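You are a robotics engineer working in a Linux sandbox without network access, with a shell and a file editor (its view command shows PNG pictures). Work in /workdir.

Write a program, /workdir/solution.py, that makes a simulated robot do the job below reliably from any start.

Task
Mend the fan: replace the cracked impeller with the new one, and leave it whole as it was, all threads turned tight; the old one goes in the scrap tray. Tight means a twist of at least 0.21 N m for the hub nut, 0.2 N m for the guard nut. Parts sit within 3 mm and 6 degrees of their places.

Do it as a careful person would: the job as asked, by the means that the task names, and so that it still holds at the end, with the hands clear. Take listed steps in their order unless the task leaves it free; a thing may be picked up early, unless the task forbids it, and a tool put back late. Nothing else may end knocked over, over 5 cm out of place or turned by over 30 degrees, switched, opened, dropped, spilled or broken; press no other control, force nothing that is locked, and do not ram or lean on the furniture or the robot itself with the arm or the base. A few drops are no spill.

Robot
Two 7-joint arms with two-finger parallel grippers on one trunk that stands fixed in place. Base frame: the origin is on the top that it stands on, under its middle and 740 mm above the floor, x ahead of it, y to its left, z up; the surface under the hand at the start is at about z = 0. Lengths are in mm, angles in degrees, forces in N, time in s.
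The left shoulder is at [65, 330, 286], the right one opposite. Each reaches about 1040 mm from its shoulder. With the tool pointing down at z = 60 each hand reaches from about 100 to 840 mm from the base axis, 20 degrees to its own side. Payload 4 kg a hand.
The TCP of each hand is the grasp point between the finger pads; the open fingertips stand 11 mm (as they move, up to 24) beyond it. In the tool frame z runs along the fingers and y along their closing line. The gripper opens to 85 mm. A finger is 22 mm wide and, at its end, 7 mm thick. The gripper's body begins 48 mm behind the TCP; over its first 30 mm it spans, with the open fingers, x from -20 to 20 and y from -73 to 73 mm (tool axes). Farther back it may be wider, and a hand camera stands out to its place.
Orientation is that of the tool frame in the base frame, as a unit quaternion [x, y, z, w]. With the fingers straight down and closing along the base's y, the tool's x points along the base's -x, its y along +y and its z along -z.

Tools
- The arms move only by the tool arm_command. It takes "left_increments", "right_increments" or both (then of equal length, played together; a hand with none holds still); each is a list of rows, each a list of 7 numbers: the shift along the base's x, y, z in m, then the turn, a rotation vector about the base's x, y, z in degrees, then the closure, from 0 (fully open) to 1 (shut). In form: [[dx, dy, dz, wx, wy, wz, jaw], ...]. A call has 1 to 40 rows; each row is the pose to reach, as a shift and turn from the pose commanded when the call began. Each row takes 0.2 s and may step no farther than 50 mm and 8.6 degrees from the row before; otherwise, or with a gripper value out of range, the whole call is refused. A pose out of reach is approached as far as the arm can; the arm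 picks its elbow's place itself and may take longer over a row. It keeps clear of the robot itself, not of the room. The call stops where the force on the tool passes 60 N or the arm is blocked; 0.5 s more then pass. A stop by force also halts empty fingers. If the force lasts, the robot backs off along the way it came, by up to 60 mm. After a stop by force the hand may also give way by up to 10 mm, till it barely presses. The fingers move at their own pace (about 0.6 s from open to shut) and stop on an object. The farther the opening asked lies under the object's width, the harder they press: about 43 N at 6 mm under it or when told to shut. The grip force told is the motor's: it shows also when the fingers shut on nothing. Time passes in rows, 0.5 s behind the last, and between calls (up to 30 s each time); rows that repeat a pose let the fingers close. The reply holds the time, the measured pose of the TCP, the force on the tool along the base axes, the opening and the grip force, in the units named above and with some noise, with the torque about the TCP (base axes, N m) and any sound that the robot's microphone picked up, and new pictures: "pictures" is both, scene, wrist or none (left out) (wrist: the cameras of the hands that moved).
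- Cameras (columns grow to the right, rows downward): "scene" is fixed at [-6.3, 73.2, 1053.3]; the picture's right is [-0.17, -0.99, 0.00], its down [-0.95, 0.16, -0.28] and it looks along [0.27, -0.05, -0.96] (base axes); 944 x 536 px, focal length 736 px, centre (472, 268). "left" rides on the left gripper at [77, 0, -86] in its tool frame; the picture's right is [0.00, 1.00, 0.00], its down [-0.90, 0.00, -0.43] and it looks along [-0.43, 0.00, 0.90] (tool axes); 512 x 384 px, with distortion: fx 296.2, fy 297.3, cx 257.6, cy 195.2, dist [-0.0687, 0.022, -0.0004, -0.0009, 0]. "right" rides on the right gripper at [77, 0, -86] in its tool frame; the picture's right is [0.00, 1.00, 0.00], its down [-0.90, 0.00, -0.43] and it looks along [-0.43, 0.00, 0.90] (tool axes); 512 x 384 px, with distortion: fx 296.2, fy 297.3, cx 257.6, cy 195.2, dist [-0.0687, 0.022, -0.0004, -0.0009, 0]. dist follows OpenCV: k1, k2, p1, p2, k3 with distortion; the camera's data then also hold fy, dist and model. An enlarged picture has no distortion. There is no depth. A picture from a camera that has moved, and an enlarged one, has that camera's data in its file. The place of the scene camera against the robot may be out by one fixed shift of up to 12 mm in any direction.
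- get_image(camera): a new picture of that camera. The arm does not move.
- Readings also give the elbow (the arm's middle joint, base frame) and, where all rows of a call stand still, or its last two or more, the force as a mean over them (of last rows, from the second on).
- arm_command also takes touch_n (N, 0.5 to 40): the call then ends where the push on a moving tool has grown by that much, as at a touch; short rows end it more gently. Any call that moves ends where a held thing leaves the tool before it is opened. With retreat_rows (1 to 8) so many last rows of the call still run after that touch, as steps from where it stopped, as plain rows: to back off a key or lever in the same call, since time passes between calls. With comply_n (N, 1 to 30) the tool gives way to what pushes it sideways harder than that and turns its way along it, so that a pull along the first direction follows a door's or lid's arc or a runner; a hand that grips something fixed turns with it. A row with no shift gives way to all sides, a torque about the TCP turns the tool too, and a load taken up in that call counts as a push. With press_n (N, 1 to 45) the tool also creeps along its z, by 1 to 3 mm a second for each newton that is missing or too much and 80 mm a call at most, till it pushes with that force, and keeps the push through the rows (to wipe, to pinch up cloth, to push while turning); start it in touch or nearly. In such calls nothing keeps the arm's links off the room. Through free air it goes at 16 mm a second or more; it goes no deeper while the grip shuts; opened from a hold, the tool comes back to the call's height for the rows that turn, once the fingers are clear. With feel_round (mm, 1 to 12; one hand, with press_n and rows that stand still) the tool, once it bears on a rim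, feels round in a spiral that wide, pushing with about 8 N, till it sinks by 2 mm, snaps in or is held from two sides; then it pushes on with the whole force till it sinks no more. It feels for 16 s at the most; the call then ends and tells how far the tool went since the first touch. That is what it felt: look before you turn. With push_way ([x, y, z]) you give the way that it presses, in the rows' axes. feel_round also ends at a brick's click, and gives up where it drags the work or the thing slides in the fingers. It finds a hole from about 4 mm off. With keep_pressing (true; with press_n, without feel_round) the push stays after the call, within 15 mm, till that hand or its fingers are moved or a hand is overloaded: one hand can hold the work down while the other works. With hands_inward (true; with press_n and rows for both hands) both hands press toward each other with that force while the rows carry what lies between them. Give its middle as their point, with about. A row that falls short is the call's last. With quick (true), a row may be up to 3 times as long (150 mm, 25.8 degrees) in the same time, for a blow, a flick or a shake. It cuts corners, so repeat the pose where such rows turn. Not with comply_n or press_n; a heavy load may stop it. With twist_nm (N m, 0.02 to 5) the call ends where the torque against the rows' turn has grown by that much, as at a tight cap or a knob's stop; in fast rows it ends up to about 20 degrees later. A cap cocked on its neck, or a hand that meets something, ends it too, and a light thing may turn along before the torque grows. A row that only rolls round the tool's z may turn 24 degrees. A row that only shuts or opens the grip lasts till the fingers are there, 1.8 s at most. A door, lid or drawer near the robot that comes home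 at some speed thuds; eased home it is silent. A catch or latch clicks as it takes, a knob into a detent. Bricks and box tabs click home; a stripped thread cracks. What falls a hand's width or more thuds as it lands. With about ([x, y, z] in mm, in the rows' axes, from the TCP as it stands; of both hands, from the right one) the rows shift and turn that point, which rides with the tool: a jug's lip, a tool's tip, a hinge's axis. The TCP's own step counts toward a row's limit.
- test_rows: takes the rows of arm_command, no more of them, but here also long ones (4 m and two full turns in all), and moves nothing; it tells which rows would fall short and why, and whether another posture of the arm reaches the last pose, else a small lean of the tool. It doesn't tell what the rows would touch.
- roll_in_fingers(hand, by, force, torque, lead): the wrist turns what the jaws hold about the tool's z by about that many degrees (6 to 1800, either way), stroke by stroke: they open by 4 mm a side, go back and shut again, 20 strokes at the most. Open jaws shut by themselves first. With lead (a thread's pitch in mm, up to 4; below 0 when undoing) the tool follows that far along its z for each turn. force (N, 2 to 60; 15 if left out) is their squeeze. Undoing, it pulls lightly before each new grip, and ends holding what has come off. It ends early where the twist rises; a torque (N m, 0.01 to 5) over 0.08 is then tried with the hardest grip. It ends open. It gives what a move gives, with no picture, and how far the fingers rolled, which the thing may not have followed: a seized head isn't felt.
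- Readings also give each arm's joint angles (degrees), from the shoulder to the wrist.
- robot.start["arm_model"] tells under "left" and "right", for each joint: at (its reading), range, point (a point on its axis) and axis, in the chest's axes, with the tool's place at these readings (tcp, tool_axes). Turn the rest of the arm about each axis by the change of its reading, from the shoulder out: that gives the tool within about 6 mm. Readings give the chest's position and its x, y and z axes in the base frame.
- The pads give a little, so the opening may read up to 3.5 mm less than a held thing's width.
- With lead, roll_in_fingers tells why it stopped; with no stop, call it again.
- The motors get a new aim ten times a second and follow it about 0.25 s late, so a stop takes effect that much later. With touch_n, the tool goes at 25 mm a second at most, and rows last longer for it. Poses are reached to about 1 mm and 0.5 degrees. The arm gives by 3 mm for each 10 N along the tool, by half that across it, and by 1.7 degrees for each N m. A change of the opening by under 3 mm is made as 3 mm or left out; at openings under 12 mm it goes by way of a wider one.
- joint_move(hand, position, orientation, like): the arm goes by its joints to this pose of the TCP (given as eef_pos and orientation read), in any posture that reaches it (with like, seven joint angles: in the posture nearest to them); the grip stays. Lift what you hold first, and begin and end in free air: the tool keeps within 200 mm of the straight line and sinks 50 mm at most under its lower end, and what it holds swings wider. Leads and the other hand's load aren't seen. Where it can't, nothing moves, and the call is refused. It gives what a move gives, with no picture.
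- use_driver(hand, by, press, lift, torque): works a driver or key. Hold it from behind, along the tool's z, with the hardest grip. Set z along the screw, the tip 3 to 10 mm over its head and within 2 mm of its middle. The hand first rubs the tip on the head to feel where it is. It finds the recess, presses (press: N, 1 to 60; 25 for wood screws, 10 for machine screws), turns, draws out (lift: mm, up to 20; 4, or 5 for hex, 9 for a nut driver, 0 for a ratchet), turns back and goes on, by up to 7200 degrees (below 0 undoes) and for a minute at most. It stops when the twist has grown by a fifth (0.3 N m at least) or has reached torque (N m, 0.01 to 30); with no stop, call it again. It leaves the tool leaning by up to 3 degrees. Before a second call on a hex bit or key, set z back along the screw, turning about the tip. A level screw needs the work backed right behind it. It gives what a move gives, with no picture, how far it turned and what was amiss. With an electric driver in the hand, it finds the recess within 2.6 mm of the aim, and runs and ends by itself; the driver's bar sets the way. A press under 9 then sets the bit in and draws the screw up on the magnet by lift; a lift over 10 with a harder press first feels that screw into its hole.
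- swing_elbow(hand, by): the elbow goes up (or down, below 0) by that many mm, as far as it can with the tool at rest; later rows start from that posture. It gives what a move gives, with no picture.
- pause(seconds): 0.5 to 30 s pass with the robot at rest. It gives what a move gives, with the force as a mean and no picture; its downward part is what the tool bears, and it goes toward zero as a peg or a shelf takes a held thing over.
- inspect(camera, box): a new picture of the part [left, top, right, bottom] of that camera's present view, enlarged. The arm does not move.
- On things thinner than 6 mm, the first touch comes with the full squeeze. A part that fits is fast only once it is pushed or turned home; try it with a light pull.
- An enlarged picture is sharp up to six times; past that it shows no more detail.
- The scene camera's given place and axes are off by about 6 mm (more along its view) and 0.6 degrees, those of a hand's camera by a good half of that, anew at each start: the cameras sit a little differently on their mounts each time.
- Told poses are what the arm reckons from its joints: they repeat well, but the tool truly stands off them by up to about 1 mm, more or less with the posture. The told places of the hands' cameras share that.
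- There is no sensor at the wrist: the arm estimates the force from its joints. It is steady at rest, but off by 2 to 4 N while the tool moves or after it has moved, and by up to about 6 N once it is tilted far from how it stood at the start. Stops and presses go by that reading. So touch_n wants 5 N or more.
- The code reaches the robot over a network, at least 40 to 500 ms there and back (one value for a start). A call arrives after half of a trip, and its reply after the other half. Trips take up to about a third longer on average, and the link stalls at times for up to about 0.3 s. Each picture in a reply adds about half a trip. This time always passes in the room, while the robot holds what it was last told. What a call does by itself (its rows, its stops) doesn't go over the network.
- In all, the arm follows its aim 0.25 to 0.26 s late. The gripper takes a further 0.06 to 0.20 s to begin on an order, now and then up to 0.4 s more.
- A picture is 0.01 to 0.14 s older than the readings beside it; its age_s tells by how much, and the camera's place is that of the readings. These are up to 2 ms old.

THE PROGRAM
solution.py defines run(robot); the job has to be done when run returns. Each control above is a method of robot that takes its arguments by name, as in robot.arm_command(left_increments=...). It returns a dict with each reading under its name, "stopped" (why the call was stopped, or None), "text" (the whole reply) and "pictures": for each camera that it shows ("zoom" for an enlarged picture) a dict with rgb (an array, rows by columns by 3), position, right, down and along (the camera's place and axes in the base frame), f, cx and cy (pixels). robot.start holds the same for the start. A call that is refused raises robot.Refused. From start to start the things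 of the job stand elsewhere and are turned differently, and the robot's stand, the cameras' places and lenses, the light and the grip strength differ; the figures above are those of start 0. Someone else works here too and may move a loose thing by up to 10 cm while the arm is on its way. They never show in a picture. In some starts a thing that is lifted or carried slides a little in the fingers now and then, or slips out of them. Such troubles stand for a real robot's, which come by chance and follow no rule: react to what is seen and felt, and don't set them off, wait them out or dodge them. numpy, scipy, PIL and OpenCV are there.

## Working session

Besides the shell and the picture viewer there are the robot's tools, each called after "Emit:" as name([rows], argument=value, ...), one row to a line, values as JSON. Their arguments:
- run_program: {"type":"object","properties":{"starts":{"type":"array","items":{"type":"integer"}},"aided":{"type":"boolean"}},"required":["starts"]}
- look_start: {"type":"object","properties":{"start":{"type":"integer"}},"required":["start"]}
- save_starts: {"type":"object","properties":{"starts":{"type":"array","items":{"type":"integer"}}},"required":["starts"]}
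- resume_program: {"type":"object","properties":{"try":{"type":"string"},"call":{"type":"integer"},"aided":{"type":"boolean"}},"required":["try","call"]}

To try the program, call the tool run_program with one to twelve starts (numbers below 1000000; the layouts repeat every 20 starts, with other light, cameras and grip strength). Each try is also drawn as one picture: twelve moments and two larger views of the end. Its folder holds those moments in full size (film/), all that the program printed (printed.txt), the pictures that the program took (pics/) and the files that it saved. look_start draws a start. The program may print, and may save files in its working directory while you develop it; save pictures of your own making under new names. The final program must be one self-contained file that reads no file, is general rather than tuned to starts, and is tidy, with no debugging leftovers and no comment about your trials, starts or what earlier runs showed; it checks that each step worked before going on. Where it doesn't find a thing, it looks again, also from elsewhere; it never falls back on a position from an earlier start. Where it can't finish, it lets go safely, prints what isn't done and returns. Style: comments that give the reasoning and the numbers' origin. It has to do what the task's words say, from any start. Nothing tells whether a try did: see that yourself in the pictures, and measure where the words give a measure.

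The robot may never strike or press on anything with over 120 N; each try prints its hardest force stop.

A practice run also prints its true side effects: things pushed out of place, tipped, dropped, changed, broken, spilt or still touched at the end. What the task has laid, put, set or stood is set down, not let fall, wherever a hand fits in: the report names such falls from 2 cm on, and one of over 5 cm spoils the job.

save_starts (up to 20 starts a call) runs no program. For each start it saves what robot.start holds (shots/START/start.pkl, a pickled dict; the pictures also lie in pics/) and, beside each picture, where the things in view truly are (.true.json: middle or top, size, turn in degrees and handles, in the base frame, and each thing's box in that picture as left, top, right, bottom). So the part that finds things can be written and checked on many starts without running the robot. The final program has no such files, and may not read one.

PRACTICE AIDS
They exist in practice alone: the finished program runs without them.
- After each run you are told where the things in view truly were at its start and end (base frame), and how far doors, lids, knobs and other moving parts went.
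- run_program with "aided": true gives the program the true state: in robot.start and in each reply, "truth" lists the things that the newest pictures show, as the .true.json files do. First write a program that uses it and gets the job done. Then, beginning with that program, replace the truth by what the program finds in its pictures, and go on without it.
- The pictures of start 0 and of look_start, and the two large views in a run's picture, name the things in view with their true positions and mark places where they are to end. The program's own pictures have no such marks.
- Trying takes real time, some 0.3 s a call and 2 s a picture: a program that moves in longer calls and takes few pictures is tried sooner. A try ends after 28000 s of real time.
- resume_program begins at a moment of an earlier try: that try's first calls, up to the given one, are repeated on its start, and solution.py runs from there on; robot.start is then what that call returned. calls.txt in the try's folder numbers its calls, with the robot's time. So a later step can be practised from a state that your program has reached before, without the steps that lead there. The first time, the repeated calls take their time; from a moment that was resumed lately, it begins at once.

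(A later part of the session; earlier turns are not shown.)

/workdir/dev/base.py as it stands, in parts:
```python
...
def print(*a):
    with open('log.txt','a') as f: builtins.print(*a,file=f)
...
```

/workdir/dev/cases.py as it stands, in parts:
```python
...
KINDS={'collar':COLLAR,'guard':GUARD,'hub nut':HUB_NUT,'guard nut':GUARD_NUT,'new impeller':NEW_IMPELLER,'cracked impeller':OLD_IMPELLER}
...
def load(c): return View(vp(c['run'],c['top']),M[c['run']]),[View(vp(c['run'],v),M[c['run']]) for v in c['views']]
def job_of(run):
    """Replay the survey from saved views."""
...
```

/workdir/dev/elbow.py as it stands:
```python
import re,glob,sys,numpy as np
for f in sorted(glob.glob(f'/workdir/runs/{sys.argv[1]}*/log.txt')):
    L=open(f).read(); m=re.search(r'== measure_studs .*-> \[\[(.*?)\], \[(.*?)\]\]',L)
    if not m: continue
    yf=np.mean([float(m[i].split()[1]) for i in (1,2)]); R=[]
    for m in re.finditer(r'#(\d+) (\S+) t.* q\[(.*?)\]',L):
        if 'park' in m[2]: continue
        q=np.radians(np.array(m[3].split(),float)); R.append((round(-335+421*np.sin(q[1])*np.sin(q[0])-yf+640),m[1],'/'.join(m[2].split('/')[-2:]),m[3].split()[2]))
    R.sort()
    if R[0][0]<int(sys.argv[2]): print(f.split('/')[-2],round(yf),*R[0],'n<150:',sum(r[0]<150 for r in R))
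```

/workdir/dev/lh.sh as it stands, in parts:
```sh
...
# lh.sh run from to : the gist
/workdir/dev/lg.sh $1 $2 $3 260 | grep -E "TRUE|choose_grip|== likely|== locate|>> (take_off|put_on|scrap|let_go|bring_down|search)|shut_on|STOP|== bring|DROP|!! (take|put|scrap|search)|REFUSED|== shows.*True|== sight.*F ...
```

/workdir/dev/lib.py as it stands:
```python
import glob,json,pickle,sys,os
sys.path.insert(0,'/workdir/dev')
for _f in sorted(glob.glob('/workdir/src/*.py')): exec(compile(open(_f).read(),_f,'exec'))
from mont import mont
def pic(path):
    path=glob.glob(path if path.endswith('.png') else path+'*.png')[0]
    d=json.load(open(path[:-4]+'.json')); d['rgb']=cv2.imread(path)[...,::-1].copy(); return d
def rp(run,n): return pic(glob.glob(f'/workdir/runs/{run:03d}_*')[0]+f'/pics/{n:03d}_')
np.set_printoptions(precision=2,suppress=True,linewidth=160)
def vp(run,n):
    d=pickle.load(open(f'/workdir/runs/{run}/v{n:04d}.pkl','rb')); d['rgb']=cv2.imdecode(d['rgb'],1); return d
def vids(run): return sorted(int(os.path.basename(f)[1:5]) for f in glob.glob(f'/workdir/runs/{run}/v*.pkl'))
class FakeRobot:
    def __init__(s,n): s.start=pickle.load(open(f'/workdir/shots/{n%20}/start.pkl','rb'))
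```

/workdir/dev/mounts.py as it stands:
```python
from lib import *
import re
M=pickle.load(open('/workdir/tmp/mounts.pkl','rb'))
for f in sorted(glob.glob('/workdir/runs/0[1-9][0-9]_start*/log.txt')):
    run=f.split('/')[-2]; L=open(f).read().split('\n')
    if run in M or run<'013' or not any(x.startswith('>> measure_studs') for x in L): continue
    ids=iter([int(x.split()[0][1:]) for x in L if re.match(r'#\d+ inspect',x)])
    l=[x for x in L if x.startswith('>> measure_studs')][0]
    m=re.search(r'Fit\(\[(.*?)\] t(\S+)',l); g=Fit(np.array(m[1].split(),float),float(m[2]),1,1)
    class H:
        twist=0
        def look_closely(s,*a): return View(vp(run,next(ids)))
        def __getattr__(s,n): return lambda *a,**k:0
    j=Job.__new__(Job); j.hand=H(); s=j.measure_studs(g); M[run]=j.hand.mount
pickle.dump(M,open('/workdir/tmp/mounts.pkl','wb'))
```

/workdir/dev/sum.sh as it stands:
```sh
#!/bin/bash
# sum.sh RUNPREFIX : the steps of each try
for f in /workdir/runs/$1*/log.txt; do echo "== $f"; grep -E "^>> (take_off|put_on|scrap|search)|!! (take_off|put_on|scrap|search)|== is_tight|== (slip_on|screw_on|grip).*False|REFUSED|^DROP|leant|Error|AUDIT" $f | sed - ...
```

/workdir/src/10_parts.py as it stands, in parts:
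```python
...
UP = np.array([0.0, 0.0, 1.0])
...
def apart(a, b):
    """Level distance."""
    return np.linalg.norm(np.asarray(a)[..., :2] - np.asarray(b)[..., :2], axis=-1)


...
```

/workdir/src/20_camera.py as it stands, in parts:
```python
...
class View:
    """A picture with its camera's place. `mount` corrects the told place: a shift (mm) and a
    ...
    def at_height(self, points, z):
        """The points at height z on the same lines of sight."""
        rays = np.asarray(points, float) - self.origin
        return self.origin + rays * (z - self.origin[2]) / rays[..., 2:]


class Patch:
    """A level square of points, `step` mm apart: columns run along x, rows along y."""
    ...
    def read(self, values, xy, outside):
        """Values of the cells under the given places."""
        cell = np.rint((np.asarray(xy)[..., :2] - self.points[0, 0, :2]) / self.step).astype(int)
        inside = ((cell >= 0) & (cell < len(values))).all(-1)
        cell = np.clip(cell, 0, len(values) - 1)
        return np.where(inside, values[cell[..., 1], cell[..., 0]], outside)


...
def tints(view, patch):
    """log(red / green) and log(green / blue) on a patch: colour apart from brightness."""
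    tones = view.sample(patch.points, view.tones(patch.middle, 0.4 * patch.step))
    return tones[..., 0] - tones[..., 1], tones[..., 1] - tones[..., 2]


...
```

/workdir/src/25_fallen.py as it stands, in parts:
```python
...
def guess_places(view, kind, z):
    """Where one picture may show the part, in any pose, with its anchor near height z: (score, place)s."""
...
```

Emit:
run_program(starts=[24,31,39,42,43,45,52,54,55,56,57,58], aided=true)

```text
start 24: the program ran to its end; ended at 1953 s after 924 calls; force stops 0; side effects: none; picture: runs/020_start24/film.png
truly, at the start (base frame, mm): new impeller middle [194.0, -154.0, 14.0], turned -158.0 degrees; clamp collar middle [325.0, 80.0, 67.0], turned -90.0 degrees; fan guard middle [325.0, 80.0, 111.0], turned -90.0 degrees; hub nut middle [325.0, 80.0, 79.0], turned -90.0 degrees; guard nut middle [325.0, 180.0, 113.0], turned -90.0 degrees; guard nut middle [325.0, -20.0, 113.0], turned -90.0 degrees; cracked impeller middle [325.0, 78.0, 48.0], turned -90.0 degrees; fan scrap top [345.0, 325.0, 4.0], turned -98.0 degrees; freezer fan leaflet middle [590.0, -41.0, 133.0], turned -81.0 degrees; scrap tray middle [345.0, 325.0, 14.0], turned -98.0 degrees; round punch middle [414.0, 533.0, 21.0], turned -90.0 degrees; square punch middle [476.0, 533.0, 21.0], turned -90.0 degrees; round mould middle [330.0, 518.0, 10.0], turned -78.0 degrees; square punch middle [414.0, 595.0, 21.0], turned -90.0 degrees; round punch middle [476.0, 595.0, 21.0], turned -90.0 degrees
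truly, at the end (base frame, mm): new impeller middle [325.0, 78.0, 48.0], turned -88.0 degrees; clamp collar middle [326.0, 80.0, 67.0], turned -29.0 degrees; fan guard middle [324.0, 80.0, 111.0], turned -90.0 degrees; hub nut middle [325.0, 80.0, 80.0], turned -135.0 degrees; guard nut middle [325.0, 180.0, 113.0], turned 168.0 degrees; guard nut middle [325.0, -20.0, 113.0], turned 21.0 degrees; cracked impeller middle [347.0, 327.0, 18.0], turned -81.0 degrees; fan scrap top [345.0, 325.0, 4.0], turned -98.0 degrees; freezer fan leaflet middle [590.0, -41.0, 133.0], turned -81.0 degrees

start 31: the program ran to its end; ended at 1527 s after 858 calls; force stops 0; side effects: none; picture: runs/020_start31/film.png
truly, at the start (base frame, mm): new impeller middle [290.0, -351.0, 14.0], turned 91.0 degrees; clamp collar middle [275.0, -70.0, 67.0], turned -90.0 degrees; fan guard middle [275.0, -70.0, 111.0], turned -90.0 degrees; hub nut middle [275.0, -70.0, 79.0], turned -90.0 degrees; guard nut middle [275.0, 30.0, 113.0], turned -90.0 degrees; guard nut middle [275.0, -170.0, 113.0], turned -90.0 degrees; cracked impeller middle [275.0, -72.0, 48.0], turned -90.0 degrees; fan scrap top [336.0, 218.0, 4.0], turned -93.0 degrees; freezer fan leaflet middle [573.0, -69.0, 133.0], turned -90.0 degrees; scrap tray middle [336.0, 218.0, 14.0], turned -93.0 degrees; round punch middle [364.0, 383.0, 21.0], turned -90.0 degrees; square punch middle [426.0, 383.0, 21.0], turned -90.0 degrees
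truly, at the end (base frame, mm): new impeller middle [273.0, -68.0, 48.0], turned 125.0 degrees; clamp collar middle [276.0, -70.0, 67.0], turned -87.0 degrees; fan guard middle [275.0, -71.0, 111.0], turned 90.0 degrees; hub nut middle [275.0, -70.0, 80.0], turned -20.0 degrees; guard nut middle [275.0, 30.0, 113.0], turned 175.0 degrees; guard nut middle [275.0, -170.0, 113.0], turned -170.0 degrees; cracked impeller middle [334.0, 216.0, 18.0], turned -96.0 degrees; fan scrap top [336.0, 218.0, 4.0], turned -93.0 degrees; freezer fan leaflet middle [573.0, -69.0, 133.0], turned -90.0 degrees; square mould middle [199.0, 523.0, 10.0], turned -84.0 degrees

start 39: the program ran to its end; ended at 1472 s after 835 calls; force stops 0; side effects: none; picture: runs/020_start39/film.png
truly, at the start (base frame, mm): new impeller middle [369.0, -281.0, 14.0], turned 170.0 degrees; clamp collar middle [325.0, -20.0, 67.0], turned -90.0 degrees; fan guard middle [325.0, -20.0, 111.0], turned -90.0 degrees; hub nut middle [325.0, -20.0, 79.0], turned -90.0 degrees; guard nut middle [325.0, 80.0, 113.0], turned -90.0 degrees; guard nut middle [325.0, -120.0, 113.0], turned -90.0 degrees; cracked impeller middle [325.0, -22.0, 48.0], turned -90.0 degrees; fan scrap top [243.0, 247.0, 4.0], turned -93.0 degrees; scrap tray middle [243.0, 247.0, 14.0], turned -93.0 degrees; freezer fan leaflet middle [622.0, -57.0, 133.0], turned -89.0 degrees; round punch middle [414.0, 433.0, 21.0], turned -90.0 degrees; square punch middle [476.0, 433.0, 21.0], turned -90.0 degrees; round mould middle [330.0, 418.0, 10.0], turned -78.0 degrees; square mould middle [250.0, 418.0, 10.0], turned -78.0 degrees; square punch middle [414.0, 495.0, 21.0], turned -90.0 degrees; round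 punch middle [476.0, 495.0, 21.0], turned -90.0 degrees
truly, at the end (base frame, mm): new impeller middle [322.0, -20.0, 48.0], turned -164.0 degrees; clamp collar middle [325.0, -20.0, 67.0], turned -85.0 degrees; fan guard middle [326.0, -20.0, 111.0], turned 90.0 degrees; hub nut middle [325.0, -20.0, 80.0], turned -145.0 degrees; guard nut middle [325.0, 80.0, 113.0], turned -79.0 degrees; guard nut middle [325.0, -120.0, 113.0], turned -165.0 degrees; cracked impeller middle [245.0, 247.0, 18.0], turned -66.0 degrees; fan scrap top [243.0, 247.0, 4.0], turned -93.0 degrees; thumb nut middle [245.0, 668.0, 8.0], turned -90.0 degrees; square mould middle [249.0, 573.0, 10.0], turned -84.0 degrees

start 42: the program ran to its end; ended at 1716 s after 858 calls; force stops 0; side effects: none; picture: runs/020_start42/film.png
truly, at the start (base frame, mm): new impeller middle [301.0, -285.0, 14.0], turned -35.0 degrees; clamp collar middle [325.0, -20.0, 67.0], turned -90.0 degrees; fan guard middle [325.0, -20.0, 111.0], turned -90.0 degrees; hub nut middle [325.0, -20.0, 79.0], turned -90.0 degrees; guard nut middle [325.0, 80.0, 113.0], turned -90.0 degrees; guard nut middle [325.0, -120.0, 113.0], turned -90.0 degrees; cracked impeller middle [325.0, -22.0, 48.0], turned -90.0 degrees; fan scrap top [272.0, 234.0, 4.0], turned -65.0 degrees; scrap tray middle [272.0, 234.0, 14.0], turned -65.0 degrees; round punch middle [414.0, 433.0, 21.0], turned -90.0 degrees; freezer fan leaflet middle [614.0, -32.0, 133.0], turned -86.0 degrees; square punch middle [476.0, 433.0, 21.0], turned -90.0 degrees; round mould middle [330.0, 418.0, 10.0], turned -78.0 degrees; square mould middle [250.0, 418.0, 10.0], turned -78.0 degrees
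truly, at the end (base frame, mm): new impeller middle [323.0, -20.0, 48.0], turned -163.0 degrees; clamp collar middle [325.0, -21.0, 67.0], turned -89.0 degrees; fan guard middle [324.0, -20.0, 111.0], turned -90.0 degrees; hub nut middle [325.0, -20.0, 80.0], turned -146.0 degrees; guard nut middle [325.0, 80.0, 113.0], turned -42.0 degrees; guard nut middle [325.0, -120.0, 113.0], turned -173.0 degrees; cracked impeller middle [269.0, 238.0, 18.0], turned 112.0 degrees; fan scrap top [272.0, 235.0, 4.0], turned -65.0 degrees; square mould middle [249.0, 573.0, 10.0], turned -84.0 degrees; freezer fan leaflet middle [614.0, -32.0, 133.0], turned -86.0 degrees

start 43: the program ran to its end; ended at 808 s after 413 calls; force stops 0; side effects: none; picture: runs/020_start43/film.png
truly, at the start (base frame, mm): new impeller middle [315.0, -259.0, 14.0], turned 149.0 degrees; clamp collar middle [325.0, -20.0, 67.0], turned -90.0 degrees; fan guard middle [325.0, -20.0, 111.0], turned -90.0 degrees; hub nut middle [325.0, -20.0, 79.0], turned -90.0 degrees; guard nut middle [325.0, 80.0, 113.0], turned -90.0 degrees; guard nut middle [325.0, -120.0, 113.0], turned -90.0 degrees; cracked impeller middle [325.0, -22.0, 48.0], turned -90.0 degrees; fan scrap top [228.0, 241.0, 4.0], turned -97.0 degrees; freezer fan leaflet middle [567.0, -103.0, 133.0], turned -89.0 degrees; scrap tray middle [228.0, 241.0, 14.0], turned -97.0 degrees; round mould middle [330.0, 418.0, 10.0], turned -78.0 degrees; round punch middle [414.0, 433.0, 21.0], turned -90.0 degrees
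truly, at the end (base frame, mm): new impeller middle [315.0, -259.0, 14.0], turned 151.0 degrees; clamp collar middle [325.0, -20.0, 67.0], turned -90.0 degrees; fan guard middle [325.0, -20.0, 111.0], turned -90.0 degrees; hub nut middle [325.0, -20.0, 79.0], turned -90.0 degrees; guard nut middle [87.0, -635.0, 13.0], turned -131.0 degrees; guard nut middle [385.0, 200.0, 8.0], turned -137.0 degrees; cracked impeller middle [325.0, -22.0, 48.0], turned -90.0 degrees; fan scrap top [228.0, 241.0, 4.0], turned -97.0 degrees; thumb nut middle [245.0, 668.0, 8.0], turned -90.0 degrees; square mould middle [249.0, 573.0, 10.0], turned -84.0 degrees
The fan isn't mended: the guard nut isn't to be found.
The guard nut is off the fan.
The guard nut is not where it was.
The guard is in its place in the fan.
The hub nut is in its place in the fan.
The collar is in its place in the fan.
The cracked impeller is in its place in the fan.
The new impeller is off the fan.

start 45: the program ran to its end; ended at 1882 s after 1057 calls; force stops 3, the hardest at 76 N; side effects: none; picture: runs/020_start45/film.png
truly, at the start (base frame, mm): new impeller middle [384.0, -245.0, 14.0], turned 173.0 degrees; clamp collar middle [325.0, -20.0, 67.0], turned -90.0 degrees; fan guard middle [325.0, -20.0, 111.0], turned -90.0 degrees; hub nut middle [325.0, -20.0, 79.0], turned -90.0 degrees; guard nut middle [325.0, 80.0, 113.0], turned -90.0 degrees; guard nut middle [325.0, -120.0, 113.0], turned -90.0 degrees; cracked impeller middle [325.0, -22.0, 48.0], turned -90.0 degrees; fan scrap top [337.0, 254.0, 4.0], turned -97.0 degrees; scrap tray middle [337.0, 254.0, 14.0], turned -97.0 degrees; round punch middle [414.0, 433.0, 21.0], turned -90.0 degrees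; square punch middle [476.0, 433.0, 21.0], turned -90.0 degrees; freezer fan leaflet middle [621.0, -61.0, 133.0], turned -91.0 degrees; round mould middle [330.0, 418.0, 10.0], turned -78.0 degrees; square punch middle [414.0, 495.0, 21.0], turned -90.0 degrees; round punch middle [476.0, 495.0, 21.0], turned -90.0 degrees; square mould middle [330.0, 495.0, 10.0], turned -99.0 degrees
truly, at the end (base frame, mm): new impeller middle [325.0, -22.0, 48.0], turned -92.0 degrees; clamp collar middle [325.0, -20.0, 67.0], turned -88.0 degrees; fan guard middle [325.0, -21.0, 111.0], turned -90.0 degrees; hub nut middle [325.0, -20.0, 80.0], turned 168.0 degrees; guard nut middle [325.0, 80.0, 113.0], turned 165.0 degrees; guard nut middle [325.0, -120.0, 113.0], turned 80.0 degrees; cracked impeller middle [338.0, 253.0, 18.0], turned -74.0 degrees; fan scrap top [337.0, 254.0, 4.0], turned -97.0 degrees; freezer fan leaflet middle [621.0, -61.0, 133.0], turned -91.0 degrees

start 52: the program ran to its end; ended at 1954 s after 1165 calls; force stops 0; side effects: none; picture: runs/020_start52/film.png
truly, at the start (base frame, mm): new impeller middle [282.0, -397.0, 14.0], turned -65.0 degrees; clamp collar middle [325.0, -120.0, 67.0], turned -90.0 degrees; fan guard middle [325.0, -120.0, 111.0], turned -90.0 degrees; hub nut middle [325.0, -120.0, 79.0], turned -90.0 degrees; guard nut middle [325.0, -20.0, 113.0], turned -90.0 degrees; guard nut middle [325.0, -220.0, 113.0], turned -90.0 degrees; cracked impeller middle [325.0, -122.0, 48.0], turned -90.0 degrees; fan scrap top [213.0, 131.0, 4.0], turned -72.0 degrees; freezer fan leaflet middle [608.0, -169.0, 133.0], turned -95.0 degrees
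truly, at the end (base frame, mm): new impeller middle [327.0, -120.0, 48.0], turned -18.0 degrees; clamp collar middle [325.0, -119.0, 67.0], turned -91.0 degrees; fan guard middle [326.0, -120.0, 111.0], turned -90.0 degrees; guard nut middle [325.0, -20.0, 113.0], turned -73.0 degrees; guard nut middle [325.0, -220.0, 113.0], turned 70.0 degrees; cracked impeller middle [213.0, 133.0, 18.0], turned 35.0 degrees; fan scrap top [213.0, 131.0, 4.0], turned -72.0 degrees; freezer fan leaflet middle [608.0, -169.0, 133.0], turned -95.0 degrees; thumb nut middle [245.0, 568.0, 8.0], turned -90.0 degrees; coil spring middle [245.0, 768.0, 25.0], turned -90.0 degrees

start 54: the program ran to its end; ended at 1710 s after 922 calls; force stops 0; side effects: none; picture: runs/020_start54/film.png
truly, at the start (base frame, mm): new impeller middle [363.0, -375.0, 14.0], turned 22.0 degrees; clamp collar middle [325.0, -120.0, 67.0], turned -90.0 degrees; fan guard middle [325.0, -120.0, 111.0], turned -90.0 degrees; hub nut middle [325.0, -120.0, 79.0], turned -90.0 degrees; guard nut middle [325.0, -20.0, 113.0], turned -90.0 degrees; guard nut middle [325.0, -220.0, 113.0], turned -90.0 degrees; cracked impeller middle [325.0, -122.0, 48.0], turned -90.0 degrees; fan scrap top [189.0, 146.0, 4.0], turned -67.0 degrees; freezer fan leaflet middle [570.0, -41.0, 133.0], turned -92.0 degrees
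truly, at the end (base frame, mm): new impeller middle [327.0, -118.0, 48.0], turned 53.0 degrees; clamp collar middle [325.0, -120.0, 67.0], turned -93.0 degrees; fan guard middle [324.0, -119.0, 111.0], turned -90.0 degrees; guard nut middle [325.0, -20.0, 113.0], turned 29.0 degrees; guard nut middle [325.0, -220.0, 113.0], turned -147.0 degrees; cracked impeller middle [189.0, 142.0, 18.0], turned -53.0 degrees; fan scrap top [189.0, 146.0, 4.0], turned -67.0 degrees; freezer fan leaflet middle [570.0, -41.0, 133.0], turned -92.0 degrees; thumb nut middle [245.0, 568.0, 8.0], turned -90.0 degrees

start 55: the program ran to its end; ended at 1122 s after 547 calls; force stops 0; side effects: none; picture: runs/020_start55/film.png
truly, at the start (base frame, mm): new impeller middle [302.0, -253.0, 14.0], turned 86.0 degrees; clamp collar middle [325.0, -20.0, 67.0], turned -90.0 degrees; fan guard middle [325.0, -20.0, 111.0], turned -90.0 degrees; hub nut middle [325.0, -20.0, 79.0], turned -90.0 degrees; guard nut middle [325.0, 80.0, 113.0], turned -90.0 degrees; guard nut middle [325.0, -120.0, 113.0], turned -90.0 degrees; cracked impeller middle [325.0, -22.0, 48.0], turned -90.0 degrees; fan scrap top [367.0, 221.0, 4.0], turned -94.0 degrees; freezer fan leaflet middle [613.0, -53.0, 133.0], turned -93.0 degrees; scrap tray middle [367.0, 221.0, 14.0], turned -94.0 degrees; round punch middle [414.0, 433.0, 21.0], turned -90.0 degrees; square punch middle [476.0, 433.0, 21.0], turned -90.0 degrees; round mould middle [330.0, 418.0, 10.0], turned -78.0 degrees
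truly, at the end (base frame, mm): 
The fan isn't mended: the collar can't be gripped.
The guard nut is off the fan.
The guard nut is off the fan.
The guard is off the fan.
The hub nut is off the fan.
The collar is off the fan.
The cracked impeller is in the scrap tray.
The new impeller is in its place in the fan.

start 56: the program ran to its end; ended at 1557 s after 863 calls; force stops 0; side effects: none; picture: runs/020_start56/film.png
truly, at the start (base frame, mm): new impeller middle [292.0, -424.0, 14.0], turned -52.0 degrees; clamp collar middle [325.0, -120.0, 67.0], turned -90.0 degrees; fan guard middle [325.0, -120.0, 111.0], turned -90.0 degrees; hub nut middle [325.0, -120.0, 79.0], turned -90.0 degrees; guard nut middle [325.0, -20.0, 113.0], turned -90.0 degrees; guard nut middle [325.0, -220.0, 113.0], turned -90.0 degrees; cracked impeller middle [325.0, -122.0, 48.0], turned -90.0 degrees; fan scrap top [220.0, 151.0, 4.0], turned -108.0 degrees; freezer fan leaflet middle [599.0, -14.0, 133.0], turned -91.0 degrees; square punch middle [476.0, 333.0, 21.0], turned -90.0 degrees; round punch middle [414.0, 333.0, 21.0], turned -90.0 degrees
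truly, at the end (base frame, mm): new impeller middle [327.0, -121.0, 48.0], turned -18.0 degrees; clamp collar middle [325.0, -120.0, 67.0], turned -91.0 degrees; fan guard middle [325.0, -121.0, 111.0], turned 90.0 degrees; hub nut middle [325.0, -120.0, 80.0], turned -153.0 degrees; guard nut middle [325.0, -20.0, 113.0], turned -172.0 degrees; guard nut middle [325.0, -220.0, 113.0], turned 62.0 degrees; cracked impeller middle [222.0, 152.0, 18.0], turned -37.0 degrees; fan scrap top [220.0, 151.0, 4.0], turned -108.0 degrees; freezer fan leaflet middle [599.0, -14.0, 133.0], turned -91.0 degrees; thumb nut middle [245.0, 568.0, 8.0], turned -90.0 degrees

start 57: the program ran to its end; ended at 1453 s after 869 calls; force stops 0; side effects: none; picture: runs/020_start57/film.png
truly, at the start (base frame, mm): new impeller middle [249.0, -334.0, 14.0], turned 119.0 degrees; clamp collar middle [325.0, -70.0, 67.0], turned -90.0 degrees; fan guard middle [325.0, -70.0, 111.0], turned -90.0 degrees; hub nut middle [325.0, -70.0, 79.0], turned -90.0 degrees; guard nut middle [325.0, 30.0, 113.0], turned -90.0 degrees; guard nut middle [325.0, -170.0, 113.0], turned -90.0 degrees; cracked impeller middle [325.0, -72.0, 48.0], turned -90.0 degrees; fan scrap top [347.0, 180.0, 4.0], turned -99.0 degrees; freezer fan leaflet middle [595.0, -45.0, 133.0], turned -88.0 degrees; scrap tray middle [347.0, 180.0, 14.0], turned -99.0 degrees
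truly, at the end (base frame, mm): new impeller middle [323.0, -68.0, 48.0], turned 125.0 degrees; clamp collar middle [325.0, -69.0, 67.0], turned -90.0 degrees; fan guard middle [325.0, -70.0, 111.0], turned -90.0 degrees; hub nut middle [325.0, -70.0, 80.0], turned -148.0 degrees; guard nut middle [325.0, 30.0, 113.0], turned -168.0 degrees; guard nut middle [325.0, -170.0, 113.0], turned -179.0 degrees; cracked impeller middle [347.0, 178.0, 18.0], turned -74.0 degrees; fan scrap top [347.0, 180.0, 4.0], turned -99.0 degrees; freezer fan leaflet middle [599.0, -44.0, 133.0], turned -87.0 degrees

start 58: the program ran to its end; ended at 2024 s after 1062 calls; force stops 0; side effects: none; picture: runs/020_start58/film.png
truly, at the start (base frame, mm): new impeller middle [327.0, -230.0, 14.0], turned 126.0 degrees; clamp collar middle [325.0, 30.0, 67.0], turned -90.0 degrees; fan guard middle [325.0, 30.0, 111.0], turned -90.0 degrees; hub nut middle [325.0, 30.0, 79.0], turned -90.0 degrees; guard nut middle [325.0, 130.0, 113.0], turned -90.0 degrees; guard nut middle [325.0, -70.0, 113.0], turned -90.0 degrees; cracked impeller middle [325.0, 28.0, 48.0], turned -90.0 degrees; freezer fan leaflet middle [591.0, -37.0, 133.0], turned -80.0 degrees; square punch middle [476.0, 483.0, 21.0], turned -90.0 degrees; round punch middle [414.0, 483.0, 21.0], turned -90.0 degrees; round mould middle [330.0, 468.0, 10.0], turned -78.0 degrees; scrap tray middle [243.0, 319.0, 14.0], turned -94.0 degrees; round punch middle [476.0, 545.0, 21.0], turned -90.0 degrees; square punch middle [414.0, 545.0, 21.0], turned -90.0 degrees; square mould middle [250.0, 467.0, 10.0], turned -78.0 degrees; square mould middle [330.0, 545.0, 10.0], turned -99.0 degrees
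truly, at the end (base frame, mm): new impeller middle [324.0, 32.0, 48.0], turned 127.0 degrees; clamp collar middle [326.0, 30.0, 67.0], turned -90.0 degrees; fan guard middle [325.0, 29.0, 111.0], turned -90.0 degrees; hub nut middle [325.0, 30.0, 80.0], turned -145.0 degrees; guard nut middle [325.0, 130.0, 113.0], turned 96.0 degrees; guard nut middle [325.0, -70.0, 113.0], turned -83.0 degrees; cracked impeller middle [244.0, 318.0, 18.0], turned -109.0 degrees; fan scrap top [243.0, 319.0, 4.0], turned -94.0 degrees; freezer fan leaflet middle [591.0, -37.0, 133.0], turned -80.0 degrees; square mould middle [250.0, 623.0, 10.0], turned -84.0 degrees; round mould middle [250.0, 545.0, 10.0], turned -99.0 degrees
```

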